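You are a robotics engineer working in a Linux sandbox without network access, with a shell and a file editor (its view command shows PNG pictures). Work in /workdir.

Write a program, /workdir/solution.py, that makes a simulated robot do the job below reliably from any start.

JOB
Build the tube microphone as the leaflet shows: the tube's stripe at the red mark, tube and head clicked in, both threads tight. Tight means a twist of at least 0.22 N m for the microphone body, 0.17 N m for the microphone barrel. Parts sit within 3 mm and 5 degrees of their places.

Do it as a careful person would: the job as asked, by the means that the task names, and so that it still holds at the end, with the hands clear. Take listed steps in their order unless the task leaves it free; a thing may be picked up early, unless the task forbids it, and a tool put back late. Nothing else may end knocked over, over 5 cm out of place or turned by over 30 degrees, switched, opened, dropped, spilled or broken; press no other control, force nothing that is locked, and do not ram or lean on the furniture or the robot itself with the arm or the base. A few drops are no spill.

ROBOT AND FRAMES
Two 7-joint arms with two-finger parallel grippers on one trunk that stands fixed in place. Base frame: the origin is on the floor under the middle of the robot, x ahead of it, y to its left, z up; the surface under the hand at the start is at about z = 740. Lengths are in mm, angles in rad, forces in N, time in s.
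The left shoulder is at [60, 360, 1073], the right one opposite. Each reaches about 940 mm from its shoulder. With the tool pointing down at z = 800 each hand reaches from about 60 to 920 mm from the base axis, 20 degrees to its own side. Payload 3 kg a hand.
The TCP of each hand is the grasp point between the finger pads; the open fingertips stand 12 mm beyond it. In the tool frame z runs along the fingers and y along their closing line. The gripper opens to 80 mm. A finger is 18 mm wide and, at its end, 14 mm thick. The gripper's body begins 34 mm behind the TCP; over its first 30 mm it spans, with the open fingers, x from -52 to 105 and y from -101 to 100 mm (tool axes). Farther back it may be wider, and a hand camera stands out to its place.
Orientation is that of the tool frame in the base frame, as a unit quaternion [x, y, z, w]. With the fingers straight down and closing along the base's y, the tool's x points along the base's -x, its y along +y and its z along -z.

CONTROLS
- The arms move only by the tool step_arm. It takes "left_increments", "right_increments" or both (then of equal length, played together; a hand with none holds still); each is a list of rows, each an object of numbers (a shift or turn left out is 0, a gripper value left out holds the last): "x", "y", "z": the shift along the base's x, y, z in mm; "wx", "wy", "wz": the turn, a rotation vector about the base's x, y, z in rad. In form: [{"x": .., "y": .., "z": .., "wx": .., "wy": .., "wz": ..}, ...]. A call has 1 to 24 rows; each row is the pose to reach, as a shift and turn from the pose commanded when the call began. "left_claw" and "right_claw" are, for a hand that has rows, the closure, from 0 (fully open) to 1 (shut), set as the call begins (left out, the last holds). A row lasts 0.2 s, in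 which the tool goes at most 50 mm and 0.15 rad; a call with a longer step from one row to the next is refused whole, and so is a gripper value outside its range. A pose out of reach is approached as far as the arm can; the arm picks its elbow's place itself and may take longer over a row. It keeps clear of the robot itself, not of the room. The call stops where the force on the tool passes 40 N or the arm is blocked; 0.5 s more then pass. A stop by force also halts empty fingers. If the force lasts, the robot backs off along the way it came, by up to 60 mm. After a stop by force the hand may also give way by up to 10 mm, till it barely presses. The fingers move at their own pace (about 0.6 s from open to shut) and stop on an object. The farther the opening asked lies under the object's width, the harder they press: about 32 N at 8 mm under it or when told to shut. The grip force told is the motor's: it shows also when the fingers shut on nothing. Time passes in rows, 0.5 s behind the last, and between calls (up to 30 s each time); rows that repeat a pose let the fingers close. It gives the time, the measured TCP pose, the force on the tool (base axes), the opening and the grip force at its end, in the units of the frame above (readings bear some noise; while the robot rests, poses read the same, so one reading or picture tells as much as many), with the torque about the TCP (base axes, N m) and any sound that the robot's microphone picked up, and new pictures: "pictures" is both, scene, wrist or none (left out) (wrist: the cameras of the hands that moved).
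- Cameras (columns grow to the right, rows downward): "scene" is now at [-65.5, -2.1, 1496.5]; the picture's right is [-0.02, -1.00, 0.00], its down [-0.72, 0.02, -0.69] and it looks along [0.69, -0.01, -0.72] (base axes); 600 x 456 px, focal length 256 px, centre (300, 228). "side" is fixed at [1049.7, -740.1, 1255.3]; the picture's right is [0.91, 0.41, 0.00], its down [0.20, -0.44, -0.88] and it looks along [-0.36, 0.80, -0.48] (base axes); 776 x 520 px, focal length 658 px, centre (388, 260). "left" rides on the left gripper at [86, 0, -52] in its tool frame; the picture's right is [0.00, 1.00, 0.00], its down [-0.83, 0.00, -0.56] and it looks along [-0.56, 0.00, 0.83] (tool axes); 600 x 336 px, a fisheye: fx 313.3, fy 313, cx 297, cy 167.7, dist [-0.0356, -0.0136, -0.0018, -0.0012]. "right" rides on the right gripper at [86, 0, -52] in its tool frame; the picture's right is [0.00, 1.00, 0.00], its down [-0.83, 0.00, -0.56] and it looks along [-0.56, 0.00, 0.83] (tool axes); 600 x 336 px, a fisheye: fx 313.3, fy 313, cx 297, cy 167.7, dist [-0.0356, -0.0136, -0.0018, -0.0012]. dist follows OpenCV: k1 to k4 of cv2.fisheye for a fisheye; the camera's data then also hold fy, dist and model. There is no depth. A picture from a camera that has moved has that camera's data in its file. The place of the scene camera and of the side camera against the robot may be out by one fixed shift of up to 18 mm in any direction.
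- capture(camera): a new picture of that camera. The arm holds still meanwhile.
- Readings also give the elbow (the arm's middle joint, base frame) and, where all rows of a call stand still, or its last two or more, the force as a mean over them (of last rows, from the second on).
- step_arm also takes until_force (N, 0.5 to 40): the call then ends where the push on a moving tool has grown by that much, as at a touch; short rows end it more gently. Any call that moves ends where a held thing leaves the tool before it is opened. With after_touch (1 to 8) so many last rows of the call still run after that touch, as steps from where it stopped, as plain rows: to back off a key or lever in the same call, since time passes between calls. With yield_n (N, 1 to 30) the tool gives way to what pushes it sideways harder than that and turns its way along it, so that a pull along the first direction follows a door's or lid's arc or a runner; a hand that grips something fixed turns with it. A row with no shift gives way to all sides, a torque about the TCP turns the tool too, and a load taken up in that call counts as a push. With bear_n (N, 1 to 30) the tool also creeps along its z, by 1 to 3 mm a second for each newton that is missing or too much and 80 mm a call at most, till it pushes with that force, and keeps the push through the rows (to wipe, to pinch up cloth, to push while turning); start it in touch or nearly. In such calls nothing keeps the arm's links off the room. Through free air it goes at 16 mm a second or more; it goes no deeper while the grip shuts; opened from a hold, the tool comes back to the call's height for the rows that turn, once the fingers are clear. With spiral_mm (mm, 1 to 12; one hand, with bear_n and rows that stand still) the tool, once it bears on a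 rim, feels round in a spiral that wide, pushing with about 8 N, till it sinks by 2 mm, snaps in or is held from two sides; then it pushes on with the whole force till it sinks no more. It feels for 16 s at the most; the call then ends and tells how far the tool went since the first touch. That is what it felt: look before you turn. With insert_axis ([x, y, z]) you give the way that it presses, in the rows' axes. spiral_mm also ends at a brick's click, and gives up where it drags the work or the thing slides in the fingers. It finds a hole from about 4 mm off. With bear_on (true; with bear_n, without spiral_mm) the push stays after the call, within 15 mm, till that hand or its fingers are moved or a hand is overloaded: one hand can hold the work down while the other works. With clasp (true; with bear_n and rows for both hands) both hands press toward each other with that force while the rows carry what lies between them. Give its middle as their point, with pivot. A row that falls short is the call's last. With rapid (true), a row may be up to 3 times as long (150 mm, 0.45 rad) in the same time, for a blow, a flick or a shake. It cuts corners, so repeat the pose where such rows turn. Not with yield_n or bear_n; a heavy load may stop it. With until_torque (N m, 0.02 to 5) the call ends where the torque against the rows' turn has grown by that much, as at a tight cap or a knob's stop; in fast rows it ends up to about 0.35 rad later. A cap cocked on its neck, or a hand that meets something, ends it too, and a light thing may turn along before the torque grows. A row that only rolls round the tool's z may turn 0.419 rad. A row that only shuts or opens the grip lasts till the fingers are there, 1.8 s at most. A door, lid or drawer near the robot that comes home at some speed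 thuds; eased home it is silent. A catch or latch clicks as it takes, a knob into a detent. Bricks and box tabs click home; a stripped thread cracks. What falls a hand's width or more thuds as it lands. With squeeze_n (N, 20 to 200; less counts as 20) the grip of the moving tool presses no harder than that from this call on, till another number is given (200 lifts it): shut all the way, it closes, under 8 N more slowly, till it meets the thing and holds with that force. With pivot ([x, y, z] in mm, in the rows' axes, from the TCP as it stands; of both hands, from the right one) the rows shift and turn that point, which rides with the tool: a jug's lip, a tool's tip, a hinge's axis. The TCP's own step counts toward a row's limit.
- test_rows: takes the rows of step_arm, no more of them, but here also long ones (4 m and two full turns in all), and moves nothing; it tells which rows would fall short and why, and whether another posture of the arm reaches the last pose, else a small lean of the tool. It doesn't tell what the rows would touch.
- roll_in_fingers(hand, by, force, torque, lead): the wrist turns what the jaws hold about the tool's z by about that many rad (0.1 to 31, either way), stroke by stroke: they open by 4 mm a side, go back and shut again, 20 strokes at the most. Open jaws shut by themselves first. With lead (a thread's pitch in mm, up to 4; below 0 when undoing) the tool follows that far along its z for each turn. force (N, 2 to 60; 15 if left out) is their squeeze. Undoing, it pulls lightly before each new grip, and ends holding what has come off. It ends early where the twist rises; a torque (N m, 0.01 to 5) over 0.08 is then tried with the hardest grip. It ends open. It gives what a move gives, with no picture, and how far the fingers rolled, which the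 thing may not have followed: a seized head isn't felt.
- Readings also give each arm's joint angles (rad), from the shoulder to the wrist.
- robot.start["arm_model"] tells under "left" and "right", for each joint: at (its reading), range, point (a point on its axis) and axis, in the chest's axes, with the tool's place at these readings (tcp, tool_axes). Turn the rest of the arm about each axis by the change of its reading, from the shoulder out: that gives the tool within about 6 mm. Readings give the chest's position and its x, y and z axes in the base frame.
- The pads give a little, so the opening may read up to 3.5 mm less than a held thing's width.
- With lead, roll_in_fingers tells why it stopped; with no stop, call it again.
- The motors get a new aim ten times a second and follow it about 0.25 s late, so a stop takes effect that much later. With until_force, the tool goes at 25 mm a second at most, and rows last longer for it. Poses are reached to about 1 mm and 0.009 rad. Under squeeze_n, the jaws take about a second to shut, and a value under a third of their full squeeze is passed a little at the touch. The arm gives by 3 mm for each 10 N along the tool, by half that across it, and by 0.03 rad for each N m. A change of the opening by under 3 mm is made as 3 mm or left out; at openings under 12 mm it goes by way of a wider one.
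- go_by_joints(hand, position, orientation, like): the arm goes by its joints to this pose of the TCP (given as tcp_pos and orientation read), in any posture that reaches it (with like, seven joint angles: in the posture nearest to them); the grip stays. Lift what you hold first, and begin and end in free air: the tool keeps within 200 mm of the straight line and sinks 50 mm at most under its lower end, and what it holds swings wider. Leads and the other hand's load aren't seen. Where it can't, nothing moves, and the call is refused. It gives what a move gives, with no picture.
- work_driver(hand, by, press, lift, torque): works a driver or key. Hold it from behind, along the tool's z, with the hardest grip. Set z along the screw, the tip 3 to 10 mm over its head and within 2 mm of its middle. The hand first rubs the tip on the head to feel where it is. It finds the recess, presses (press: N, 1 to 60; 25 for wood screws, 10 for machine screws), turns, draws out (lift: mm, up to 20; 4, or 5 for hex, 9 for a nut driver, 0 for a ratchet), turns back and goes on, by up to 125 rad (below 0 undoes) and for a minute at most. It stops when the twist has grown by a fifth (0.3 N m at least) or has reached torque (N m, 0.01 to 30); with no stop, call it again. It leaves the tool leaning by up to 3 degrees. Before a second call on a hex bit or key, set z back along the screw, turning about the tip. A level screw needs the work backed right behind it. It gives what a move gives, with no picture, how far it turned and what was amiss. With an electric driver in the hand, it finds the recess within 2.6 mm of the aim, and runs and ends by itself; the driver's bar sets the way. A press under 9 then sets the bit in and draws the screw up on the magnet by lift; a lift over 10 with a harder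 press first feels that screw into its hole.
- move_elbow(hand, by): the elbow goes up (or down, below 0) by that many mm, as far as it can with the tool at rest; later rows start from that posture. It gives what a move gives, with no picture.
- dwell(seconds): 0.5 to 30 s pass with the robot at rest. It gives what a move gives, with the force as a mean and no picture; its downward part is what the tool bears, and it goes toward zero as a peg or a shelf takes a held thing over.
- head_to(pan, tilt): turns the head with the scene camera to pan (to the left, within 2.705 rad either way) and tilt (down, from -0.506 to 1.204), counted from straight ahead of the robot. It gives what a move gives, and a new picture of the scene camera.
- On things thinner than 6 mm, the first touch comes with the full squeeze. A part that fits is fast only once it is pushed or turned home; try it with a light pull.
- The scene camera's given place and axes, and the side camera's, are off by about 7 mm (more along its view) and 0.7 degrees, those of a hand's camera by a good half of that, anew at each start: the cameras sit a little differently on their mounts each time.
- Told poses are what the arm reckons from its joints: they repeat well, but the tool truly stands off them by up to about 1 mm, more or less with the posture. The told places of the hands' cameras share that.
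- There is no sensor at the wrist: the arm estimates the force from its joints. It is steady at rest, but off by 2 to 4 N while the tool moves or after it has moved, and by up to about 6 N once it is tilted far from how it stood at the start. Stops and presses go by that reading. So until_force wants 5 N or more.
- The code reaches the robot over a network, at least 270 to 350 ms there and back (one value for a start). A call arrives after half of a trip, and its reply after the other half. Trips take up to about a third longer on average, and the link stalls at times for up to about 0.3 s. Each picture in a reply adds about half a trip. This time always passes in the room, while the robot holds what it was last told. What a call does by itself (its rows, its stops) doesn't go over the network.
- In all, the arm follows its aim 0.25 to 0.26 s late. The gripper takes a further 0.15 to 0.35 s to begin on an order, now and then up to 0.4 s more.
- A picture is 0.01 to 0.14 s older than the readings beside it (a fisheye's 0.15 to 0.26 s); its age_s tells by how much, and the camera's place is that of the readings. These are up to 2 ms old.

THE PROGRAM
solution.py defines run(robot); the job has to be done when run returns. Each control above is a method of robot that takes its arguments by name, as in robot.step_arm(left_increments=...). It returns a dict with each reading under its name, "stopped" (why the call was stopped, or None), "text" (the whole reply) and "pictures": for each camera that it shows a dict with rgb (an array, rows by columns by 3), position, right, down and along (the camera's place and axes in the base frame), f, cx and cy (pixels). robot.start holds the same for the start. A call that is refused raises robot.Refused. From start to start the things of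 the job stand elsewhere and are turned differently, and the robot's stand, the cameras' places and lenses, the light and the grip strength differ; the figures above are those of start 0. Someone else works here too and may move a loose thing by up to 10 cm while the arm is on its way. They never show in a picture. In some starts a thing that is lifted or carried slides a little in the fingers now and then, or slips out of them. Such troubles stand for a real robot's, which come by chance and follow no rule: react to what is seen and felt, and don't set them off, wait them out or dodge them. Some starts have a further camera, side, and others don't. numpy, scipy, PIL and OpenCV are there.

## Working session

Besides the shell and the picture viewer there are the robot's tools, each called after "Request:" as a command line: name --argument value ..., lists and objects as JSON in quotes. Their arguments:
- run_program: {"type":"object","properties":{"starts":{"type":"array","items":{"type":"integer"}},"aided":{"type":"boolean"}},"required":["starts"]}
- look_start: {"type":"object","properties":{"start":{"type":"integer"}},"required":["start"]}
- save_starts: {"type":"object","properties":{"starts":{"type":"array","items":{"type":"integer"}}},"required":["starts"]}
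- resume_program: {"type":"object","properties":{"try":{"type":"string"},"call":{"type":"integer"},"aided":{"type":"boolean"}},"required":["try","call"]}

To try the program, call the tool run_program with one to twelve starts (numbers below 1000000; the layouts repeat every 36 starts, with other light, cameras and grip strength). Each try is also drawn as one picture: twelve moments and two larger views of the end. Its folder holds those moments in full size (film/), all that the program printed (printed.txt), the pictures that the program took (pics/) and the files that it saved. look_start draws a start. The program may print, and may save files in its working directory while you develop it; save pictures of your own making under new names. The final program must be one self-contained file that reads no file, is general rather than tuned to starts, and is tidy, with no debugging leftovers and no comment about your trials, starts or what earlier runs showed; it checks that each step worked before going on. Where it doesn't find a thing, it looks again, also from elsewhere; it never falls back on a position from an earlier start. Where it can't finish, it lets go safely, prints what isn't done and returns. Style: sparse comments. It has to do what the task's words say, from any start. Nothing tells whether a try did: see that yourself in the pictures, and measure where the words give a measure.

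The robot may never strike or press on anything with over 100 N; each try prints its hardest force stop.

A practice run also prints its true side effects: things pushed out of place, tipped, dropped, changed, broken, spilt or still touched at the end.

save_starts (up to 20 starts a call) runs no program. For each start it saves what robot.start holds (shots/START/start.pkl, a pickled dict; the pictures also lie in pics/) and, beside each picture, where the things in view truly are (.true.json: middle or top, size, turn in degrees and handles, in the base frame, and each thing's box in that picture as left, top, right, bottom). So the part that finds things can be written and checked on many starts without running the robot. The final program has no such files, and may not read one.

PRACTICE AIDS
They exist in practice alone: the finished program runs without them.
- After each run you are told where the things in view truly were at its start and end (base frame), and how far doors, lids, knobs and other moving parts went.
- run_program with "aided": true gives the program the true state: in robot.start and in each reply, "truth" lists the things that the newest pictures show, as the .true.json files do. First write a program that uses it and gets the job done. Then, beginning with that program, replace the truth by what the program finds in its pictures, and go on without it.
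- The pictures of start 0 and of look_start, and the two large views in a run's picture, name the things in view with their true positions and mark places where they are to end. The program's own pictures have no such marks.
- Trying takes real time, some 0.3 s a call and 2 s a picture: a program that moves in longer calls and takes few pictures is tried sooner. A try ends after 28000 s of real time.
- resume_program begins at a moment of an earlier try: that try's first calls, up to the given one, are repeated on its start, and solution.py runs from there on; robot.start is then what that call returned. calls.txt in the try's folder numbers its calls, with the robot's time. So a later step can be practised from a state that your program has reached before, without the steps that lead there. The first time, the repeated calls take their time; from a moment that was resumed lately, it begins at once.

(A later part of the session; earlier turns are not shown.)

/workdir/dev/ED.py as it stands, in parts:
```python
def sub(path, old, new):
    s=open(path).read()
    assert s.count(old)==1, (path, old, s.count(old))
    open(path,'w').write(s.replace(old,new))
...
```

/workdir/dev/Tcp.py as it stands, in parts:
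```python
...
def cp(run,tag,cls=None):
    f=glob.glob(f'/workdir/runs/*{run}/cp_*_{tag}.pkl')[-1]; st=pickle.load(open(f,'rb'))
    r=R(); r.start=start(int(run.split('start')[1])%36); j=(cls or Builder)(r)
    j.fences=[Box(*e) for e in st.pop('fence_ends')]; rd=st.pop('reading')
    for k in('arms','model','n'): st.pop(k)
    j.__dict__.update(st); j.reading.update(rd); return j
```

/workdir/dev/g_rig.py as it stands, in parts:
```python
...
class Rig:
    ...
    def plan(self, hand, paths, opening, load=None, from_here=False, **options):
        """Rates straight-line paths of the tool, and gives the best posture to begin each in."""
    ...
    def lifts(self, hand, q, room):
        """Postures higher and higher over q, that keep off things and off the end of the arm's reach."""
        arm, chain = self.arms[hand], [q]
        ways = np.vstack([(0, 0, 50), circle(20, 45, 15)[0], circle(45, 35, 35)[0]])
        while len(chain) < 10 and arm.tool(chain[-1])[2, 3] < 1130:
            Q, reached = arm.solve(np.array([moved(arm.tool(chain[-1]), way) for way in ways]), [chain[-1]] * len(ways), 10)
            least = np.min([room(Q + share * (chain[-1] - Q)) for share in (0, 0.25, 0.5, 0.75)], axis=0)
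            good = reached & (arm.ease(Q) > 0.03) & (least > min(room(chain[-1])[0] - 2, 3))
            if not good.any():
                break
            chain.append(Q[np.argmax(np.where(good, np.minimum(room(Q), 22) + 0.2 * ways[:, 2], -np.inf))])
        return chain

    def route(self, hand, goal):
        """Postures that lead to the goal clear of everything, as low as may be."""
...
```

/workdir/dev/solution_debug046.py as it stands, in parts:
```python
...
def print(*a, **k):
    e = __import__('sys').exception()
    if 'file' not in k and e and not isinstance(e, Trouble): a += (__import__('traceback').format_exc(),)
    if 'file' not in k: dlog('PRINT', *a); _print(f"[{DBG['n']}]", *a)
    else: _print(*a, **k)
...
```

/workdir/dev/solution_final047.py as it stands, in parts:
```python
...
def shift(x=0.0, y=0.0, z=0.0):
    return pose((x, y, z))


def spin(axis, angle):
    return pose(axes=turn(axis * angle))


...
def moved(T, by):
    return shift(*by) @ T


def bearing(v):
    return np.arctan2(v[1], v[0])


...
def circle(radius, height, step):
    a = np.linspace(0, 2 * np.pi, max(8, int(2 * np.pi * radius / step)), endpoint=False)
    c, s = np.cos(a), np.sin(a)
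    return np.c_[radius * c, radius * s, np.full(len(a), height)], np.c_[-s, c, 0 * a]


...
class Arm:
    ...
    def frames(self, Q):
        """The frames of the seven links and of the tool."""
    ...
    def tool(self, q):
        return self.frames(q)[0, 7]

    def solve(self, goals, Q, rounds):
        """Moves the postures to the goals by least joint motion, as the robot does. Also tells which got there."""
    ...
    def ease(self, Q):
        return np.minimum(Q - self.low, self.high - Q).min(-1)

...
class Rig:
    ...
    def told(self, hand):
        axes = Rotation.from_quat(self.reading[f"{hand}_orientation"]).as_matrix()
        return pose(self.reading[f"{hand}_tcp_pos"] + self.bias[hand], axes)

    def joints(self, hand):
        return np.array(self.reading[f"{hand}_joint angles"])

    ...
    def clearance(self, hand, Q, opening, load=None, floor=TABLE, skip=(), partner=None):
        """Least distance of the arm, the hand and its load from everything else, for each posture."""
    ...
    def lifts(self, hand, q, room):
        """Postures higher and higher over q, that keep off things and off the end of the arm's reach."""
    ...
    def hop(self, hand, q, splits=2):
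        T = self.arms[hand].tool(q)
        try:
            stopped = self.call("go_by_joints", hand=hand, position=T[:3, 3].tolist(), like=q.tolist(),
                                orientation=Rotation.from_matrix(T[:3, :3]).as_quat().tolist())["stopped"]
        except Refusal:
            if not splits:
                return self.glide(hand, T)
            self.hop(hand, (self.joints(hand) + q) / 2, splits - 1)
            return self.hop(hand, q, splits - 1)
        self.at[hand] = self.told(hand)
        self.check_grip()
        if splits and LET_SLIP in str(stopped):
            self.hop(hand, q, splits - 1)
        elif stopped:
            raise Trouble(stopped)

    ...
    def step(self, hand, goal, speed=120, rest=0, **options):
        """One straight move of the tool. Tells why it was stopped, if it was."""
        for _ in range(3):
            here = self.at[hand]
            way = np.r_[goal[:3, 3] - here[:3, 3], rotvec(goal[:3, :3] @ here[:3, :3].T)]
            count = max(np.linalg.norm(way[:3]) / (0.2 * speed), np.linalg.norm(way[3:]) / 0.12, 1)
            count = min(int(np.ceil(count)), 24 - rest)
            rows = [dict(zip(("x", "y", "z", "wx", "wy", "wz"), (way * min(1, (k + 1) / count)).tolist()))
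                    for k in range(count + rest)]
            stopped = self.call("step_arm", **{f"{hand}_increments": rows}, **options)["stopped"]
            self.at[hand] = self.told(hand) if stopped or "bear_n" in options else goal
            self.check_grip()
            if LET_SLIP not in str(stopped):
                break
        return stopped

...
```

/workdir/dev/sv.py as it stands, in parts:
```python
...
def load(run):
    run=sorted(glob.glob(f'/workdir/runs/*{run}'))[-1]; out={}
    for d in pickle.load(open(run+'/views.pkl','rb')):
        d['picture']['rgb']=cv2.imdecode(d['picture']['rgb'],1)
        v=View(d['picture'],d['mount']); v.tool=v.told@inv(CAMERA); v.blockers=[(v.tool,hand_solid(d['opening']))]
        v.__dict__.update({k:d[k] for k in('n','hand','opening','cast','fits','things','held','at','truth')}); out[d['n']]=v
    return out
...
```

```bash
cd /workdir; sed -n 28,110p runs/047_start300/calls.txt | sed -E 's/ s / /; s/go_by_joints/J/; s/step_arm/S/; s/capture/C/' | tr '\n' ';'; echo; cat dev/Tcp.py; cat dev/Tstuck.py; cat dev/Tstripe2.py; ls runs/048_start303
```

```text
28 84.7 S;29 87.4 J;30 87.8 C;31 90.0 S;32 91.3 S;33 91.7 C;34 93.1 S;35 94.2 S;36 95.3 S;37 97.3 S;38 99.4 S;39 100.9 S;40 102.5 J;41 104.9 J;42 107.5 J;43 109.3 J;44 109.7 C;45 111.7 S;46 112.0 C;47 113.6 S;48 114.0 C;49 115.6 S;50 117.3 S;51 125.7 S;52 127.0 S;53 128.9 S;54 130.3 S;55 130.7 C;56 133.2 S;57 135.7 J;58 137.6 J;59 138.1 C;60 139.6 S;61 140.9 S;62 141.3 C;63 142.9 S;64 143.9 S;65 145.0 S;66 147.1 S;67 148.9 S;68 150.4 S;69 152.2 J;70 155.1 J;71 155.5 C;72 158.3 S;73 158.6 C;74 160.3 S;75 160.7 C;76 162.4 S;77 164.3 S;78 218.3 roll_in_fingers;79 266.4 roll_in_fingers;80 268.5 S;81 269.8 S;82 271.1 S;83 272.4 S;84 273.7 S;85 275.0 S;86 277.2 S;87 278.5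 S;88 279.8 S;89 281.1 S;90 282.3 S;91 283.8 S;92 285.0 S;93 286.3 S;94 288.3 S;95 289.6 S;96 290.8 S;97 292.1 S;98 293.3 S;99 296.0 S;100 297.6 S;101 298.0 C;102 302.3 J;103 304.5 J;104 306.4 S;105 309.6 J;106 311.9 J;107 312.2 C;108 317.1 S;109 318.3 S;110 318.7 C;
exec(open('/workdir/dev/off.py').read().split("if __name__")[0]); exec(open('/workdir/dev/top.py').read())
def cp(run,tag,cls=None):
    f=glob.glob(f'/workdir/runs/*{run}/cp_*_{tag}.pkl')[-1]; st=pickle.load(open(f,'rb'))
    r=R(); r.start=start(int(run.split('start')[1])%36); j=(cls or Builder)(r)
    j.fences=[Box(*e) for e in st.pop('fence_ends')]; rd=st.pop('reading')
    for k in('arms','model','n'): st.pop(k)
    j.__dict__.update(st); j.reading.update(rd); return j
import sys; ARGS=sys.argv[1:]; sys.argv=sys.argv[:1]
exec(open('/workdir/dev/mock.py').read().split("if __name__=='__main__':\n  for s in map")[0])
for f in ARGS:
    s,name=re.match(r'.*stuck(\d+)_([a-z]+)',f).groups(); j=mock(int(s)); j.survey(); j.things=pickle.load(open(f,'rb')); j.caution=1; t=time.time(); p=j.things[name][:2,3].round()
    try: j.take(name,j.users(name)); r='OK'
    except Trouble as e: r=str(e)
    print(s,name,p,r,j.notes,round(time.time()-t),flush=True)
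exec(open('/workdir/dev/dv.py').read())
D={**pickle.load(open('/tmp/stripe0.pkl','rb')),**pickle.load(open('/tmp/stripe1.pkl','rb'))}
def views(run):
    out=[]
    for p,m,h,T in D[run][0]:
        v=View(p,m); v.holder=h; out.append((v,T))
    return out,D[run][1]
if __name__=='__main__':
    ims=[];lab=[]
    for run in sys.argv[1:]:
        vs,tr=views(run); rows=[]
        for v,T in vs:
            a=tr+np.radians(np.arange(-90,90,0.25)); pts=put(T,np.c_[16.4*np.cos(a),16.4*np.sin(a),0*a][None]+np.linspace(18,-2,50)[:,None,None]*Z)
            im=sample(v.picture['rgb'].astype('float32'),v.project(pts)); f=(unit(v.eye-pts[25])*(np.c_[np.cos(a),np.sin(a),0*a]@T[:3,:3].T)).sum(1)
            im[:,f<0.2]=0; im=(255*(im/255)**0.7).astype('uint8')[...,::-1].copy(); im[:8,360]=(0,255,255); im[-8:,360]=(0,255,255)
            if f[360]>0.1: rows.append(im)
        rows+= [0*rows[0]]*(6-len(rows))
        ims.append(np.vstack(rows[:6])); lab.append(run)
    mont(ims,2,labels=lab)
calls.txt
cp_105_washer.pkl
cp_157_body.pkl
cp_230_tube.pkl
cp_30_foot.pkl
cp_326_ring.pkl
cp_393_barrel.pkl
cp_467_head.pkl
cp_551_shield.pkl
film
film.png
log.txt
pics
printed.txt
solution.py
views.pkl
```

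Request:
resume_program --try "047_start300" --call 156

```text
start 300: the program ran to its end; ended at 395 s after 0 calls; force stops 2, the hardest at 71 N; side effects: tm tube is still touched; picture: runs/051_start300/film.png
truly, at the start (base frame, mm): microphone foot middle [409.0, -155.0, 762.0], turned 91.0 degrees; shock washer middle [547.0, 39.0, 747.0], turned 56.0 degrees; tube damper ring middle [656.0, -123.0, 746.0], turned 9.0 degrees; pop shield middle [660.0, -332.0, 852.0], turned -90.0 degrees; microphone body middle [358.0, 128.0, 764.0], turned 18.0 degrees; microphone tube middle [550.0, -166.0, 756.0], turned -51.0 degrees; microphone barrel middle [617.0, 146.0, 766.0], turned -71.0 degrees; capsule head middle [597.0, -276.0, 765.0], turned -134.0 degrees; leaflet middle [881.0, 23.0, 873.0], turned -91.0 degrees
truly, at the end (base frame, mm): microphone foot middle [408.0, -156.0, 762.0], turned 90.0 degrees; shock washer middle [408.0, -185.0, 766.0], turned -73.0 degrees; tube damper ring middle [656.0, -123.0, 746.0], turned 9.0 degrees; pop shield middle [660.0, -332.0, 852.0], turned -90.0 degrees; microphone body middle [408.0, -186.0, 797.0], turned -6.0 degrees; microphone tube middle [636.0, -87.0, 849.0], turned -81.0 degrees; microphone barrel middle [617.0, 146.0, 766.0], turned -71.0 degrees; capsule head middle [597.0, -276.0, 765.0], turned -134.0 degrees; leaflet middle [881.0, 23.0, 873.0], turned -91.0 degrees
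taken
```

Request:
resume_program --try "047_start300" --call 51

```text
start 300: the program ran to its end; ended at 126 s after 0 calls; force stops 1, the hardest at 71 N; side effects: tm damper is still touched; picture: runs/052_start300/film.png
truly, at the start (base frame, mm): microphone foot middle [409.0, -155.0, 762.0], turned 91.0 degrees; shock washer middle [547.0, 39.0, 747.0], turned 56.0 degrees; tube damper ring middle [656.0, -123.0, 746.0], turned 9.0 degrees; pop shield middle [660.0, -332.0, 852.0], turned -90.0 degrees; microphone body middle [358.0, 128.0, 764.0], turned 18.0 degrees; microphone tube middle [550.0, -166.0, 756.0], turned -51.0 degrees; microphone barrel middle [617.0, 146.0, 766.0], turned -71.0 degrees; capsule head middle [597.0, -276.0, 765.0], turned -134.0 degrees; leaflet middle [881.0, 23.0, 873.0], turned -91.0 degrees
truly, at the end (base frame, mm): microphone foot middle [409.0, -155.0, 762.0], turned 92.0 degrees; shock washer middle [411.0, -186.0, 766.0], turned -66.0 degrees; tube damper ring middle [656.0, -123.0, 746.0], turned 9.0 degrees; pop shield middle [660.0, -332.0, 852.0], turned -90.0 degrees; microphone body middle [358.0, 128.0, 764.0], turned 18.0 degrees; microphone tube middle [550.0, -166.0, 756.0], turned -51.0 degrees; microphone barrel middle [617.0, 146.0, 766.0], turned -71.0 degrees; capsule head middle [597.0, -276.0, 765.0], turned -134.0 degrees
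time_s: 125.7
left_tcp_pos: [400.1, 519.8, 1130.0]
left_orientation: [0.932, 0.362, 0.002, 0.0]
left_ft_force: [0.9, 0.3, 1.0]
left_mean force: [0.09, -0.11, 1.4]
left_moment: [-0.04, -0.14, -0.06]
left_grip_width: 80.0
left_finger_force: 0.0
left_joint angles: [-0.387, -0.578, -0.044, 2.477, -0.026, 1.237, -2.817]
left_elbow: [-36.9, 323.9, 1383.1]
right_tcp_pos: [410.7, -185.5, 771.5]
right_orientation: [-0.618, 0.786, 0.001, 0.002]
right_ft_force: [0.2, -1.5, 1.2]
right_mean force: [0.26, -2.45, 6.02]
right_moment: [-0.12, 0.18, -0.12]
right_grip_width: 41.0
right_finger_force: 33.6
right_joint angles: [1.532, 0.536, -0.836, 2.599, 1.199, 0.421, -1.726]
right_elbow: [129.0, -154.2, 1317.0]
right joints allow a turn about the tool's z of: [3.84, -3.665]
the right tool went since the first touch: [0.4, -0.5, -0.4]
chest position: [0.1, -0.1, 1073.1]
chest axes: [[1.0, 0.0, -0.0001], [0.0, 1.0, 0.0001], [0.0001, -0.0001, 1.0]]
head pan, tilt: [-0.084, 0.855]
stops so far: 1, the hardest at 71 N
stopped in row 3 (right hand): the force on the tool passed its limit at 71 N (the readings are from after the stop); the commanded pose is now the measured one
```

Request:
resume_program --try "047_start300" --call 52

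```text
start 300: the program ran to its end; ended at 127 s after 0 calls; force stops 2, the hardest at 71 N; side effects: tm damper is still touched; picture: runs/053_start300/film.png
truly, at the start (base frame, mm): microphone foot middle [409.0, -155.0, 762.0], turned 91.0 degrees; shock washer middle [547.0, 39.0, 747.0], turned 56.0 degrees; tube damper ring middle [656.0, -123.0, 746.0], turned 9.0 degrees; pop shield middle [660.0, -332.0, 852.0], turned -90.0 degrees; microphone body middle [358.0, 128.0, 764.0], turned 18.0 degrees; microphone tube middle [550.0, -166.0, 756.0], turned -51.0 degrees; microphone barrel middle [617.0, 146.0, 766.0], turned -71.0 degrees; capsule head middle [597.0, -276.0, 765.0], turned -134.0 degrees; leaflet middle [881.0, 23.0, 873.0], turned -91.0 degrees
truly, at the end (base frame, mm): microphone foot middle [409.0, -155.0, 762.0], turned 91.0 degrees; shock washer middle [410.0, -185.0, 766.0], turned -72.0 degrees; tube damper ring middle [656.0, -123.0, 746.0], turned 9.0 degrees; pop shield middle [660.0, -332.0, 852.0], turned -90.0 degrees; microphone body middle [358.0, 128.0, 764.0], turned 18.0 degrees; microphone tube middle [550.0, -166.0, 756.0], turned -51.0 degrees; microphone barrel middle [617.0, 146.0, 766.0], turned -71.0 degrees; capsule head middle [597.0, -276.0, 765.0], turned -134.0 degrees
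time_s: 127.0
left_tcp_pos: [399.9, 520.0, 1129.9]
left_orientation: [0.932, 0.362, 0.002, 0.0]
left_ft_force: [-0.5, 0.5, -0.6]
left_moment: [-0.09, -0.02, -0.22]
left_grip_width: 80.0
left_finger_force: 0.1
left_joint angles: [-0.387, -0.578, -0.044, 2.477, -0.026, 1.237, -2.817]
left_elbow: [-37.1, 324.1, 1383.1]
right_tcp_pos: [410.2, -185.2, 771.6]
right_orientation: [-0.618, 0.786, 0.001, 0.001]
right_ft_force: [-1.6, -0.5, 2.7]
right_moment: [-0.12, 0.2, -0.15]
right_grip_width: 40.5
right_finger_force: 31.9
right_joint angles: [1.532, 0.534, -0.834, 2.599, 1.199, 0.421, -1.726]
right_elbow: [129.1, -154.0, 1317.0]
right joints allow a turn about the tool's z of: [3.84, -3.665]
chest position: [-0.1, 0.1, 1073.1]
chest axes: [[1.0, 0.0, 0.0001], [0.0, 1.0, -0.0001], [-0.0001, 0.0001, 1.0]]
head pan, tilt: [-0.084, 0.855]
stops so far: 2, the hardest at 71 N
stopped in row 3 (right hand): the force on the tool passed its limit at 40 N (the readings are from after the stop); the commanded pose is now the measured one
```

Request:
resume_program --try "047_start300" --call 100

```text
start 300: the program ran to its end; ended at 298 s after 0 calls; force stops 2, the hardest at 71 N; side effects: none; picture: runs/054_start300/film.png
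truly, at the start (base frame, mm): microphone foot middle [409.0, -155.0, 762.0], turned 91.0 degrees; shock washer middle [547.0, 39.0, 747.0], turned 56.0 degrees; tube damper ring middle [656.0, -123.0, 746.0], turned 9.0 degrees; pop shield middle [660.0, -332.0, 852.0], turned -90.0 degrees; microphone body middle [358.0, 128.0, 764.0], turned 18.0 degrees; microphone tube middle [550.0, -166.0, 756.0], turned -51.0 degrees; microphone barrel middle [617.0, 146.0, 766.0], turned -71.0 degrees; capsule head middle [597.0, -276.0, 765.0], turned -134.0 degrees; leaflet middle [881.0, 23.0, 873.0], turned -91.0 degrees
truly, at the end (base frame, mm): microphone foot middle [408.0, -156.0, 762.0], turned 90.0 degrees; shock washer middle [408.0, -185.0, 766.0], turned -73.0 degrees; tube damper ring middle [656.0, -123.0, 746.0], turned 9.0 degrees; pop shield middle [660.0, -332.0, 852.0], turned -90.0 degrees; microphone body middle [408.0, -186.0, 797.0], turned -6.0 degrees; microphone tube middle [550.0, -166.0, 756.0], turned -51.0 degrees; microphone barrel middle [617.0, 146.0, 766.0], turned -71.0 degrees; capsule head middle [597.0, -276.0, 765.0], turned -134.0 degrees
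time_s: 297.6
left_tcp_pos: [400.1, 520.0, 1129.8]
left_orientation: [0.932, 0.362, 0.002, 0.0]
left_ft_force: [-0.2, -1.1, -0.4]
left_moment: [-0.09, 0.0, -0.19]
left_grip_width: 80.0
left_finger_force: 0.1
left_joint angles: [-0.386, -0.578, -0.047, 2.477, -0.026, 1.237, -2.815]
left_elbow: [-37.1, 325.1, 1383.1]
right_tcp_pos: [408.5, -185.2, 853.1]
right_orientation: [0.363, 0.932, 0.0, 0.001]
right_ft_force: [0.8, -0.4, 0.0]
right_moment: [-0.07, 0.14, -0.01]
right_grip_width: 68.0
right_finger_force: 0.0
right_joint angles: [1.009, 0.012, -0.539, 2.761, 0.012, 0.37, 1.201]
right_elbow: [136.1, -319.0, 1388.0]
right joints allow a turn about the tool's z of: [0.873, -4.712]
chest position: [0.1, 0.2, 1073.1]
chest axes: [[1.0, 0.0, -0.0001], [0.0, 1.0, -0.0002], [0.0001, 0.0002, 1.0]]
head pan, tilt: [-0.084, 0.855]
stops so far: 2, the hardest at 71 N
```

```bash
cd /workdir; grep -h -B3 "passed its limit" runs/04[1368]_start*/log.txt | grep -v " fit \|height" | sed -E 's/ M \[[^]]*\]//; s/ +/ /g' | cut -c1-330 | head -80
```

```text
[300] t731 step_arm left [ 0. 0. -15.2 0. 0. 0. ] {'until_force': 24} -> [644.1 70.6 941.5] F [-3.9 1.8 17.6] w 49.0 42.0 
[301] t736 step_arm left [ 0. 0. -17.3 0. 0. 0. ] {'until_force': 31} -> [644.3 70.5 939.6] F [-2.8 -0.2 3.8] w 49.0 42.3 heard: snap stopped in row 21 (left hand): the force on the tool passed its limit at 41 N (the readings are from after the stop); 
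--
[311] t748 step_arm left [ 0. 0. -15.2 0. 0. 0. ] {'until_force': 24} -> [ 532.8 -138.4 944.3] F [-1.5 1.8 18.2] w 49.1 28.2 
[312] t753 step_arm left [ 0. 0. -17.3 0. 0. 0. ] {'until_force': 31} -> [ 533. -138.8 939.4] F [-3.8 2.7 4.3] w 49.3 27.9 heard: snap stopped in row 22 (left hand): the force on the tool passed its limit at 42 N (the readings are from after the stop); 
--
[330] t780 step_arm right [ 0. 0. -15.2 0. 0. 0. ] {'until_force': 24} -> [690.4 -30. 943.6] F [-3. -2.9 18.7] w 49.1 39.7 
[331] t785 step_arm right [ 0. 0. -17.3 0. 0. 0. ] {'until_force': 31} -> [691. -30.1 940. ] F [-4.6 -1.5 2.5] w 49.1 40.4 heard: snap stopped in row 22 (right hand): the force on the tool passed its limit at 42 N (the readings are from after the stop); 
--
[46] t108 step_arm right [-0.76 0.55 0.1 0. -0. -0. ] {} -> [651.8 10.7 801.5] F [ 1.1 -1. -2.6] w 41.1 35.0 
[47] t109 step_arm right [ 0. 0. -32. 0. 0. 0.] {'until_force': 7} -> [653. 10.4 795.5] F [ 5.5 0.7 -4.7] w 41.1 34.7 stopped in row 4 (right hand): the force on the tool changed by as much as was asked; 
[48] t118 step_arm right [0. 0. 0. 0. 0. 0.] {'bear_n': 10, 'spiral_mm': 3, 'insert_axis': [0, 0, -1]} -> [652.9 10. 771. ] F [ 0. -0.3 -0.2] w 40.5 33.4 the right tool went since the first touch: [-0.2, -0.3, -0.5] stopped in row 3 (right hand): the force on the tool passed its limit at 40 N (the readings are from after the sto
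--
[97] t196 step_arm right [0. 0. 0. 0. 0. 0.] {} -> [ 821.9 -135.6 824.4] F [ 0.1 1.8 -0.2] w 56.1 0.1 
[98] t197 step_arm right [ 1.83 0.37 -14.88 0. 0. 0. ] {} -> [ 823.4 -134.5 809.4] F [-0.4 -0.3 0.7] w 56.1 0.0 
[99] t199 step_arm right [ 3.05 0.62 -24.8 0. 0. 0. ] {'until_force': 12} -> [ 826.7 -133.9 784.7] F [0.1 1.9 1.4] w 56.1 0.2 
[100] t200 step_arm right [0. 0. 0. 0. 0. 0.] {'right_claw': 0.65} -> [ 826.3 -134.1 785.4] F [0.7 1.2 0.8] w 38.8 36.0 stopped in row 2 (right hand): the force on the tool passed its limit at 40 N (the readings are from after the stop); 
--
[378] t898 step_arm left [ 0. 0. -15.2 0. 0. 0. ] {'until_force': 24} -> [719.4 10.4 942.9] F [-6.2 -0.4 18.3] w 48.4 40.1 
[379] t903 step_arm left [ 0. 0. -17.3 0. 0. 0. ] {'until_force': 31} -> [720.5 10.5 938.8] F [-6.2 0.6 4.4] w 48.4 40.0 heard: snap stopped in row 22 (left hand): the force on the tool passed its limit at 40 N (the readings are from after the stop); 
--
[307] t732 step_arm right [ 0. 0. -15.2 0. 0. 0. ] {'until_force': 24} -> [ 573. -136.5 942.1] F [-1.4 -0.8 14.3] w 49.0 31.9 
[308] t736 step_arm right [ 0. 0. -17.3 0. 0. 0. ] {'until_force': 31} -> [ 573. -136.5 939.6] F [-4.1 -2.2 0.1] w 49.1 31.4 heard: snap stopped in row 18 (right hand): the force on the tool passed its limit at 41 N (the readings are from after the stop); 
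--
[712] t1643 step_arm right [ 0. 0. -15.2 0. 0. 0. ] {'until_force': 24} -> [ 624.3 -132. 943.8] F [-7.8 -1.1 17.2] w 48.2 37.2 
[713] t1647 step_arm right [ 0. 0. -17.3 0. 0. 0. ] {'until_force': 31} -> [ 624.5 -131.7 940. ] F [-4.6 -0.2 -1. ] w 48.2 36.7 heard: snap stopped in row 19 (right hand): the force on the tool passed its limit at 42 N (the readings are from after the stop); 
--
[87] t172 step_arm left [-0.23 -0.08 0.68 0. 0. 0. ] {} -> [631.9 144.7 802.6] F [-0.7 -1.3 -0.2] w 41.6 28.7 
[88] t174 step_arm left [ 0. 0. -32. 0. 0. 0.] {'until_force': 7} -> [632. 144.3 796.2] F [ 0.9 0.3 -0.7] w 41.6 28.8 stopped in row 5 (left hand): the force on the tool changed by as much as was asked; 
[89] t183 step_arm left [0. 0. 0. 0. 0. 0.] {'bear_n': 10, 'spiral_mm': 3, 'insert_axis': [0, 0, -1]} -> [629. 146.3 771.8] F [0.9 1.1 0.5] w 41.6 29.4 the left tool went since the first touch: [-2.8, 1.8, -0.4] stopped in row 3 (left hand): the force on the tool passed its limit at 40 N (the readings are from after the stop); 
[90] t185 step_arm left [ 0. 0. -8. 0. 0. 0.] {'until_force': 10} -> [629.2 146.2 771.6] F [-0.9 0.2 -0.5] w 41.6 29.4 stopped in row 2 (left hand): the force on the tool passed its limit at 40 N (the readings are from after the stop); 
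--
[345] t860 step_arm left [ 0. 0. -15.2 0. 0. 0. ] {'until_force': 24} -> [ 534.2 -138. 943.6] F [-2.4 0.7 15.1] w 49.0 35.2 
[346] t865 step_arm left [ 0. 0. -17.3 0. 0. 0. ] {'until_force': 31} -> [ 534.2 -138.6 939.7] F [-4.3 2.3 0.8] w 49.0 34.6 heard: snap stopped in row 21 (left hand): the force on the tool passed its limit at 41 N (the readings are from after the stop); 
--
[358] t854 step_arm right [ 0. 0. -15.2 0. 0. 0. ] {'until_force': 24} -> [702.3 -0.6 941.5] F [-5.3 -2.9 16.6] w 49.0 40.8 
[359] t859 step_arm right [ 0. 0. -17.3 0. 0. 0. ] {'until_force': 31} -> [702.7 -0.4 938.8] F [-4.1 -3.8 4.3] w 49.0 40.6 heard: snap stopped in row 22 (right hand): the force on the tool passed its limit at 41 N (the readings are from after the stop); 
--
[547] t1192 step_arm left [ 0. 0. -15.2 0. 0. 0. ] {'until_force': 24} -> [666.6 184. 941. ] F [-3.3 -0.1 15.2] w 47.7 35.2 
[548] t1196 step_arm left [ 0. 0. -17.3 0. 0. 0. ] {'until_force': 31} -> [666.5 184. 939.7] F [-4.6 0.2 3.9] w 47.7 35.4 heard: snap stopped in row 19 (left hand): the force on the tool passed its limit at 41 N (the readings are from after the stop); 
```

```bash
cd /workdir; python3 - <<'E'
import glob,re
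for f in sorted(glob.glob('runs/0[34]*_start*/log.txt')):
    L=[l for l in open(f) if ' fit ' not in l]
    for i,l in enumerate(L):
        if 'spiral_mm' in l:
            h0=L[i-1].split('height')[-1].strip(); h1=L[i+1].split('height')[-1].strip().split()[-1]
            F=re.search(r'F (\[[^]]*\])',L[i-2]); went=re.search(r'touch: (\[[^]]*\])',l); why=re.search(r'hand\): (.{0,50})',l)
            t0=re.search(r' t(\d+)',L[i-2]); t1=re.search(r' t(\d+)',l)
            print(f[5:17],l.split()[0],h0,'->',h1,'F',F and re.sub(' +',' ',F[1]),'went',went and went[1],t0 and int(t1[1])-int(t0[1]),why and why[1])
E
ls -d runs/0[34]*_start*/log.txt | wc -l
```

```text
038_start195 [129] left washer 25.1 -> 0.2 F [-0.1 -1.1 -2.4] went [-1.5, 0.0, -24.9] 5 it sank and bears again, or is held from two sides
038_start195 [187] left body 9.4 -> 5.9 F [-0.4 -0.3 -3.3] went [-1.2, 0.2, 0.1] 18 None
038_start196 [169] right washer 22.6 -> -2.1 F [ 0.1 0.1 -1.1] went [-1.6, -0.6, -0.1] 7 it sank and bears again, or is held from two sides
038_start199 [128] right washer 24.0 -> -0.6 F [-0.7 -0.3 1.7] went [-0.8, -0.5, -24.6] 4 it sank and bears again, or is held from two sides
038_start199 [238] right tube 11.1 -> 0.5 F [-1.2 0. -0.3] went [-0.4, -0.6, -10.9] 2 it sank and bears again, or is held from two sides
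038_start200 [186] left washer 19.6 -> 19.1 F [1.2 1.1 2.8] went [3.8, -0.6, -0.6] 17 None
038_start200 [197] left washer 20.0 -> 19.0 F [-0.4 0.6 2.6] went [7.7, -2.1, -0.7] 12 None
038_start200 [208] left washer 19.0 -> 18.9 F [1.3 0.5 3.5] went [0.6, 4.2, -0.1] 18 None
038_start200 [306] left washer 20.2 -> 19.8 F [0.9 0.3 2.4] went [0.5, 4.0, -0.5] 18 None
038_start200 [317] left washer 20.5 -> 20.4 F [0.3 0.7 2.4] went [-0.1, 3.0, 0.0] 17 None
038_start200 [329] left washer 20.5 -> 19.9 F [-0.4 -0.3 3.5] went [-2.9, -0.6, -0.1] 17 None
038_start202 [56] left washer 26.7 -> 0.4 F [-0.3 -0.8 1. ] went [1.8, -1.4, -26.1] 8 it sank and bears again, or is held from two sides
038_start202 [189] right tube 5.7 -> 5.8 F [ 2. 2. -0.2] went [-0.1, -1.9, 0.2] 11 it sank and bears again, or is held from two sides
038_start204 [140] right washer 25.3 -> 0.1 F [-0.4 -0.4 0.2] went [-0.6, -1.0, -25.2] 4 it sank and bears again, or is held from two sides
038_start204 [166] right body 10.3 -> 5.6 F [ 1.4 0.2 -1.7] went [-1.7, -0.8, -0.8] 18 None
038_start204 [266] right tube 11.8 -> 0.7 F [0.5 0. 0.7] went [0.5, -0.1, -10.2] 2 it sank and bears again, or is held from two sides
038_start209 [204] right tube 17.5 -> 5.5 F [-1.2 -2.2 0.4] went [-0.9, -1.5, 0.3] 8 it sank and bears again, or is held from two sides
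038_start215 [195] right tube 10.6 -> -1.0 F [-4.4 -0.4 1.7] went [-0.3, -0.7, -10.8] 3 it sank and bears again, or is held from two sides
040_start216 [77] right washer 24.3 -> 0.0 F [-1.5 -0.3 0.4] went [-0.1, -0.2, -24.2] 4 the force on the tool passed its limit at 40 N (th
040_start217 [380] left shield 17.7 -> -0.5 F [-0.9 0.5 -0.4] went [1.1, -0.6, -18.2] 15 it sank and bears again, or is held from two sides
040_start219 [115] right washer 23.4 -> -1.3 F [ 0.2 -0.3 -0.9] went [-3.1, -2.4, -0.6] 19 None
040_start220 [90] left washer 24.8 -> 0.3 F [-2.4 1.4 -0.9] went [-0.6, 0.6, -24.6] 4 it sank and bears again, or is held from two sides
040_start225 [98] right washer 24.3 -> 0.0 F [-0.6 1.5 0.5] went [-0.6, -0.1, -24.4] 3 it sank and bears again, or is held from two sides
040_start225 [261] right tube 10.1 -> -0.9 F [0.7 1.2 0.1] went [-0.6, -0.6, -11.1] 3 it sank and bears again, or is held from two sides
040_start231 [270] left body 8.8 -> 5.0 F [ 0. -1.5 -1.4] went [-3.6, 2.3, -0.6] 18 None
040_start232 [129] left body 11.1 -> 5.8 F [-0.5 -0.5 -2.4] went [-5.6, 2.3, -1.1] 18 None
040_start232 [213] right tube 9.2 -> 7.5 F [-0.3 0.6 -0.2] went [-0.1, -4.0, -1.0] 18 None
040_start232 [536] right tube 9.7 -> 8.4 F [ 2.4 -0.6 -0.8] went [-0.7, -2.8, -0.4] 17 None
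040_start236 [100] right washer 26.8 -> 0.4 F [1.1 0.5 0.8] went [3.2, 0.3, -26.2] 8 it sank and bears again, or is held from two sides
040_start246 [232] left body 9.5 -> 6.3 F [ 1.3 0.2 -0.9] went [-3.0, 2.0, -0.1] 18 None
041_start254 [55] right washer 26.6 -> 0.4 F [0.9 1. 0.4] went [2.7, -0.6, -26.2] 6 it sank and bears again, or is held from two sides
041_start254 [81] right body 8.6 -> 4.9 F [-0.2 -0.9 -1.3] went [-1.9, -0.7, 0.0] 18 None
041_start257 [75] right body 11.9 -> 6.4 F [ 0.3 0.1 -2.8] went [-1.0, -0.6, -4.6] 6 it sank and bears again, or is held from two sides
041_start257 [159] left tube 10.5 -> -0.3 F [-1.2 0.1 -0.5] went [0.0, 0.1, -10.4] 3 it sank and bears again, or is held from two sides
041_start258 [80] right body 10.0 -> 5.7 F [ 0.6 -1.9 -0.4] went [-0.6, -1.1, -4.5] 5 it sank and bears again, or is held from two sides
041_start259 [77] left body 10.1 -> 6.5 F [ 0.1 0.2 -1.2] went [-2.2, 2.0, -0.1] 18 None
041_start260 [73] right body 9.1 -> 5.5 F [ 0.3 -0.5 -1.7] went [-0.9, -1.7, -0.1] 18 None
041_start262 [81] right body 9.7 -> 6.3 F [-0.1 1.1 -2.2] went [-4.3, -6.3, 0.0] 17 None
041_start262 [176] right tube 11.7 -> -0.9 F [-1.9 0.8 -0.2] went [-0.5, 1.7, -12.6] 4 it sank and bears again, or is held from two sides
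041_start265 [48] right washer 23.9 -> -0.6 F [ 5.5 0.7 -4.7] went [-0.2, -0.3, -0.5] 9 the force on the tool passed its limit at 40 N (th
041_start266 [51] left washer 22.5 -> 0.2 F [2.4 0.4 0.6] went [-1.6, 0.7, -0.3] 20 None
041_start266 [180] left tube 11.7 -> -1.0 F [-0.2 0.5 3.2] went [-2.8, -1.7, -12.6] 6 it sank and bears again, or is held from two sides
041_start275 [54] right washer 7.7 -> -0.6 F [ 3.3 1.2 -0.8] went [0.8, 0.4, -0.5] 6 it sank and bears again, or is held from two sides
043_start232 [217] right tube 9.7 -> -1.8 F [ 2. -0.7 -0.1] went [-0.7, -0.3, -11.3] 3 it sank and bears again, or is held from two sides
043_start240 [184] right body 10.7 -> 5.6 F [-1. -1.9 -0.1] went [-0.7, -1.0, -4.8] 6 it sank and bears again, or is held from two sides
043_start268 [129] left body 10.6 -> 6.1 F [-2.5 1.5 -0.8] went [-0.8, 1.1, -4.5] 5 it sank and bears again, or is held from two sides
043_start268 [218] right tube 12.0 -> -0.3 F [-1.2 1. -1.7] went [-1.4, -1.1, -12.6] 3 it sank and bears again, or is held from two sides
043_start276 [239] right tube 11.4 -> -0.3 F [0. 1.2 0. ] went [-0.7, 0.2, -11.6] 3 it sank and bears again, or is held from two sides
043_start277 [77] left body 11.4 -> 5.9 F [0.2 0.5 0.5] went [-0.7, 1.3, -4.4] 5 it sank and bears again, or is held from two sides
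043_start280 [79] right body 11.4 -> 6.5 F [ 0.2 -0.7 -0.3] went [-0.9, -1.8, -4.8] 6 it sank and bears again, or is held from two sides
043_start283 [82] left body 11.8 -> 7.2 F [ 1.5 1.4 -1.8] went [-0.6, 0.8, -4.6] 5 it sank and bears again, or is held from two sides
043_start283 [165] right tube 12.6 -> 0.2 F [1.4 0.4 1.4] went [-0.5, -1.8, -12.5] 4 it sank and bears again, or is held from two sides
043_start284 [82] left washer 25.8 -> 1.1 F [-0.8 1.3 0.4] went [0.9, 0.3, -24.4] 4 it sank and bears again, or is held from two sides
043_start285 [52] left washer 26.5 -> 0.4 F [ 1.7 -1.3 0. ] went [2.5, 0.1, -26.1] 6 it sank and bears again, or is held from two sides
046_start288 [79] left washer 24.2 -> -0.1 F [ 0.1 -0.5 -0.7] went [-0.3, 0.1, -24.3] 4 it sank and bears again, or is held from two sides
046_start290 [162] right tube 14.4 -> 4.3 F [ 1.8 -1.5 -1.1] went [0.3, -1.4, 0.4] 9 it sank and bears again, or is held from two sides
046_start291 [99] right washer 24.6 -> 0.1 F [ 0.6 -0.2 -0.5] went [-1.2, -0.4, -24.7] 4 it sank and bears again, or is held from two sides
046_start292 [89] left washer 23.3 -> -1.1 F [ 0.9 0.3 -0.7] went [-2.8, 1.8, -0.4] 9 the force on the tool passed its limit at 40 N (th
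046_start292 [197] right tube 10.2 -> -0.0 F [-0.9 -0.6 -1.9] went [-0.6, -0.2, 0.1] 11 it sank and bears again, or is held from two sides
046_start293 [75] right body 9.9 -> 5.8 F [-1.9 -0.8 0.2] went [-2.8, -1.3, -0.1] 17 None
046_start294 [74] right body 10.7 -> 5.8 F [-2.4 0.8 -2.4] went [-3.4, -2.7, 0.0] 18 None
046_start294 [155] left tube 5.6 -> 5.8 F [ 1.9 -0.2 0.3] went [1.8, -1.5, 0.4] 5 it sank and bears again, or is held from two sides
046_start296 [80] left washer 26.8 -> 0.3 F [-0.7 0. -2.1] went [2.5, -1.2, -26.2] 6 it sank and bears again, or is held from two sides
046_start297 [210] right tube 11.2 -> 1.8 F [-1.6 0.5 0.9] went [-0.3, -1.7, 0.5] 8 it sank and bears again, or is held from two sides
046_start298 [57] right washer 23.6 -> 13.8 F [0.5 0.1 0.2] went [-0.8, -0.7, -9.1] 3 it sank and bears again, or is held from two sides
046_start298 [68] right washer 24.4 -> -1.5 F [1.9 0.7 1.9] went [0.3, -0.5, -25.6] 5 it sank and bears again, or is held from two sides
046_start299 [50] left washer 8.8 -> -0.5 F [ 1.2 1.2 -1.6] went [0.7, -0.3, -0.3] 6 it sank and bears again, or is held from two sides
046_start299 [166] right tube 15.9 -> 5.3 F [-0.3 -1.2 0.2] went [-1.1, -1.3, 0.6] 7 it sank and bears again, or is held from two sides
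048_start300 [49] right washer 14.0 -> -0.5 F [ 0.7 -1.4 -0.4] went [0.4, 0.2, -0.6] 9 it sank and bears again, or is held from two sides
048_start303 [203] left body 10.9 -> 6.4 F [ 2.6 -1.4 -1.7] went [-0.9, 0.9, -4.8] 5 it sank and bears again, or is held from two sides
72
```

```bash
cd /workdir/dev; cat > Tway.py <<'E'
exec(open('/workdir/dev/Tcp.py').read())
np.set_printoptions(precision=2,suppress=True,linewidth=200)
j=cp('048_start303','tube')
st=pickle.load(open('/workdir/runs/050_start303/st.pkl','rb')); j.reading.update({k:v for k,v in st.items() if k.startswith(('left','right'))})
j.at={h:j.told(h) for h in HANDS}
old=j.things['foot']; new=shift(613,117,740)@spin(Z,np.radians(-43))
print(old[:3,3],np.degrees(bearing(old[:,0])))
for n in j.built: j.things[n]=new@inv(old)@j.things[n]
j.things['ring']=shift(544,74,740)
T=moved(j.things.pop('tube'),25*Z); print(T[:3,3],T[:3,2])
j.held={'left':('tube',inv(j.at['left'])@T)}; j.widths['left']=32.2
q=j.joints('left'); arm=j.arms['left']; print(q,arm.low,arm.high,arm.ease(q))
room=lambda Q: j.clearance('left',Q,32.2,j.held['left'],TABLE+30)
if __name__=='__main__':
  print('room',room(q))
  for n in j.things: print(n,j.clearance('left',q,32.2,j.held['left'],0,skip=[m for m in j.things if m!=n]))
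  ch=j.lifts('left',q,room); print([(arm.tool(c)[:3,3].round(),room(c)) for c in ch])
  ways=np.vstack([(0,0,50),circle(20,45,15)[0],circle(45,35,35)[0]])
  Q,reached=arm.solve(np.array([moved(arm.tool(ch[-1]),w) for w in ways]),[ch[-1]]*len(ways),10)
  for w,qq,r in zip(ways,Q,reached): print(w,r,arm.ease(qq).round(2),qq,room(qq))
E
python3 Tway.py
```

```text
[678.64 158.23 740.23] -62.59541441524831
[521.72 311.69 782.87] [-0.99  0.04 -0.11]
[-0.22  0.43  0.12  2.45 -1.49  0.01 -1.8 ] [-2.86 -1.73 -2.86  0.55 -2.86 -0.58 -3.65] [2.86 1.73 2.86 3.04 2.86 3.12 2.08] 0.5828699999999998
room [-1.6]
leaflet [39.64]
rack [30.54]
shield [14.58]
ring [119.12]
barrel [119.12]
head [41.13]
foot [119.12]
washer [119.12]
body [119.12]
[(array([513., 313., 781.]), array([-1.6])), (array([493., 313., 826.]), array([27.68]))]
[ 0.  0. 50.] True 0.27 [-0.67  0.04  0.72  2.76 -0.32  0.1  -2.8 ] [-13.58]
[20.  0. 45.] True 0.35 [-0.62  0.11  0.63  2.68 -0.53  0.12 -2.65] [0.29]
[14.14 14.14 45.  ] True 0.33 [-0.68  0.1   0.66  2.71 -0.47  0.11 -2.73] [2.51]
[ 0. 20. 45.] True 0.27 [-0.71  0.06  0.7   2.77 -0.35  0.08 -2.83] [-4.86]
[-14.14  14.14  45.  ] True 0.22 [-0.67  0.01  0.7   2.82 -0.22  0.06 -2.91] [-17.57]
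[-20.   0.  45.] True 0.21 [-0.59  0.    0.66  2.83 -0.24  0.06 -2.86] [-24.88]
[-14.14 -14.14  45.  ] True 0.24 [-0.57  0.02  0.65  2.8  -0.39  0.07 -2.71] [-24.75]
[ -0. -20.  45.] True 0.3 [-0.57  0.07  0.63  2.74 -0.51  0.1  -2.61] [-18.99]
[ 14.14 -14.14  45.  ] True 0.34 [-0.58  0.1   0.62  2.69 -0.54  0.12 -2.6 ] [-8.9]
[45.  0. 35.] True 0.45 [-0.53  0.21  0.52  2.59 -0.66  0.14 -2.56] [-20.68]
[31.82 31.82 35.  ] True 0.39 [-0.64  0.18  0.56  2.64 -0.6   0.11 -2.67] [-8.4]
[ 0. 45. 35.] True 0.28 [-0.74  0.1   0.63  2.75 -0.5   0.05 -2.79] [-12.78]
[-31.82  31.82  35.  ] True 0.17 [-0.69  0.01  0.68  2.87 -0.22  0.   -2.96] [-16.1]
[-45.   0.  35.] True 0.14 [-0.45 -0.01  0.49  2.89 -0.38  0.   -2.74] [-22.94]
[-31.82 -31.82  35.  ] True 0.23 [-0.43  0.04  0.5   2.81 -0.65  0.05 -2.45] [-23.96]
[ -0. -45.  35.] True 0.34 [-0.43  0.12  0.52  2.7  -0.73  0.11 -2.37] [-24.02]
[ 31.82 -31.82  35.  ] True 0.43 [-0.45  0.19  0.51  2.61 -0.71  0.15 -2.44] [-9.12]
```

```bash
cd /workdir/dev; mkdir -p old5; cp [a-z]_*.py old5/; cat ED.py; python3 - <<'E'
from ED import *
sub('g_rig.py','''        while len(chain) < 10 and arm.tool(chain[-1])[2, 3] < 1130:
            Q, reached = arm.solve(np.array([moved(arm.tool(chain[-1]), way) for way in ways]), [chain[-1]] * len(ways), 10)
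            least = np.min([room(Q + share * (chain[-1] - Q)) for share in (0, 0.25, 0.5, 0.75)], axis=0)
            good = reached & (arm.ease(Q) > 0.03) & (least > min(room(chain[-1])[0] - 2, 3))
            if not good.any():
                break
            chain.append(Q[np.argmax(np.where(good, np.minimum(room(Q), 22) + 0.2 * ways[:, 2], -np.inf))])
        return chain
''','''        while len(chain) < 12 and arm.tool(chain[-1])[2, 3] < 1130:
            q = chain[-1]
            straight, _ = arm.solve(np.array([moved(arm.tool(q), way) for way in ways]), [q] * len(ways), 10)
            higher = self.best_lift(arm, q, straight, room)
            if higher is None:  # near a singular posture, a straight lift swings the whole arm
                higher = self.best_lift(arm, q, self.random.normal(q, 0.07, (200, 7)), room)
            if higher is None:
                break
            chain.append(higher)
        return chain

    @staticmethod
    def best_lift(arm, q, Q, room):
        rise = arm.frames(Q)[:, 7, 2, 3] - arm.tool(q)[2, 3]
        least = np.min([room(Q + share * (q - Q)) for share in (0, 0.25, 0.5, 0.75)], axis=0)
        good = (rise > 15) & (arm.ease(Q) > 0.03) & (least > min(room(q)[0] - 2, 3))
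        return Q[good][np.argmax(np.minimum(room(Q[good]), 22) + 0.2 * rise[good])] if good.any() else None
''')
E
cat > Tway2.py <<'E'
exec(open('/workdir/dev/Tway.py').read().split("if __name__")[0])
for seed in range(6):
    j.random=np.random.default_rng(seed); t=time.time()
    ch=j.lifts('left',q,room); print([(int(arm.tool(c)[2,3]),int(room(c)[0])) for c in ch],round(time.time()-t,1))
    goal=j.plan('left',[[shift(400,520,1130)@spin(Z,.4)@DOWN]],32,j.held['left'])[1][0]
    try: print(len(j.route('left',goal)))
    except Trouble as e: print(e)
E
python3 Tway2.py
```

```text
def sub(path, old, new):
    s=open(path).read()
    assert s.count(old)==1, (path, old, s.count(old))
    open(path,'w').write(s.replace(old,new))
def span(path, a, b, new):
    s=open(path).read(); i=s.index(a); j=s.index(b,i) if b else len(s)
    open(path,'w').write(s[:i]+new+s[j:])
[678.64 158.23 740.23] -62.59541441524831
[521.72 311.69 782.87] [-0.99  0.04 -0.11]
[-0.22  0.43  0.12  2.45 -1.49  0.01 -1.8 ] [-2.86 -1.73 -2.86  0.55 -2.86 -0.58 -3.65] [2.86 1.73 2.86 3.04 2.86 3.12 2.08] 0.5828699999999998
[(780, -1), (825, 27), (880, 20), (915, 10), (965, 59), (1015, 62), (1064, 79), (1114, 109), (1164, 126)] 0.3
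4
[(780, -1), (825, 27), (846, 21), (889, 23), (924, 47), (974, 58), (1024, 75), (1074, 91), (1124, 120), (1174, 130)] 0.5
5
[(780, -1), (825, 27), (866, 19), (911, 12), (961, 21), (1011, 117), (1061, 116), (1111, 116), (1161, 114)] 0.3
7
[(780, -1), (825, 27), (864, 21), (947, 32), (997, 109), (1047, 112), (1097, 125), (1147, 131)] 0.4
4
[(780, -1), (825, 27), (844, 23), (861, 29), (896, 4), (946, 54), (996, 61), (1046, 73), (1095, 100), (1145, 124)] 0.5
5
[(780, -1), (825, 27), (854, 21), (943, 24), (993, 41), (1043, 128), (1093, 132), (1143, 131)] 0.4
4
```

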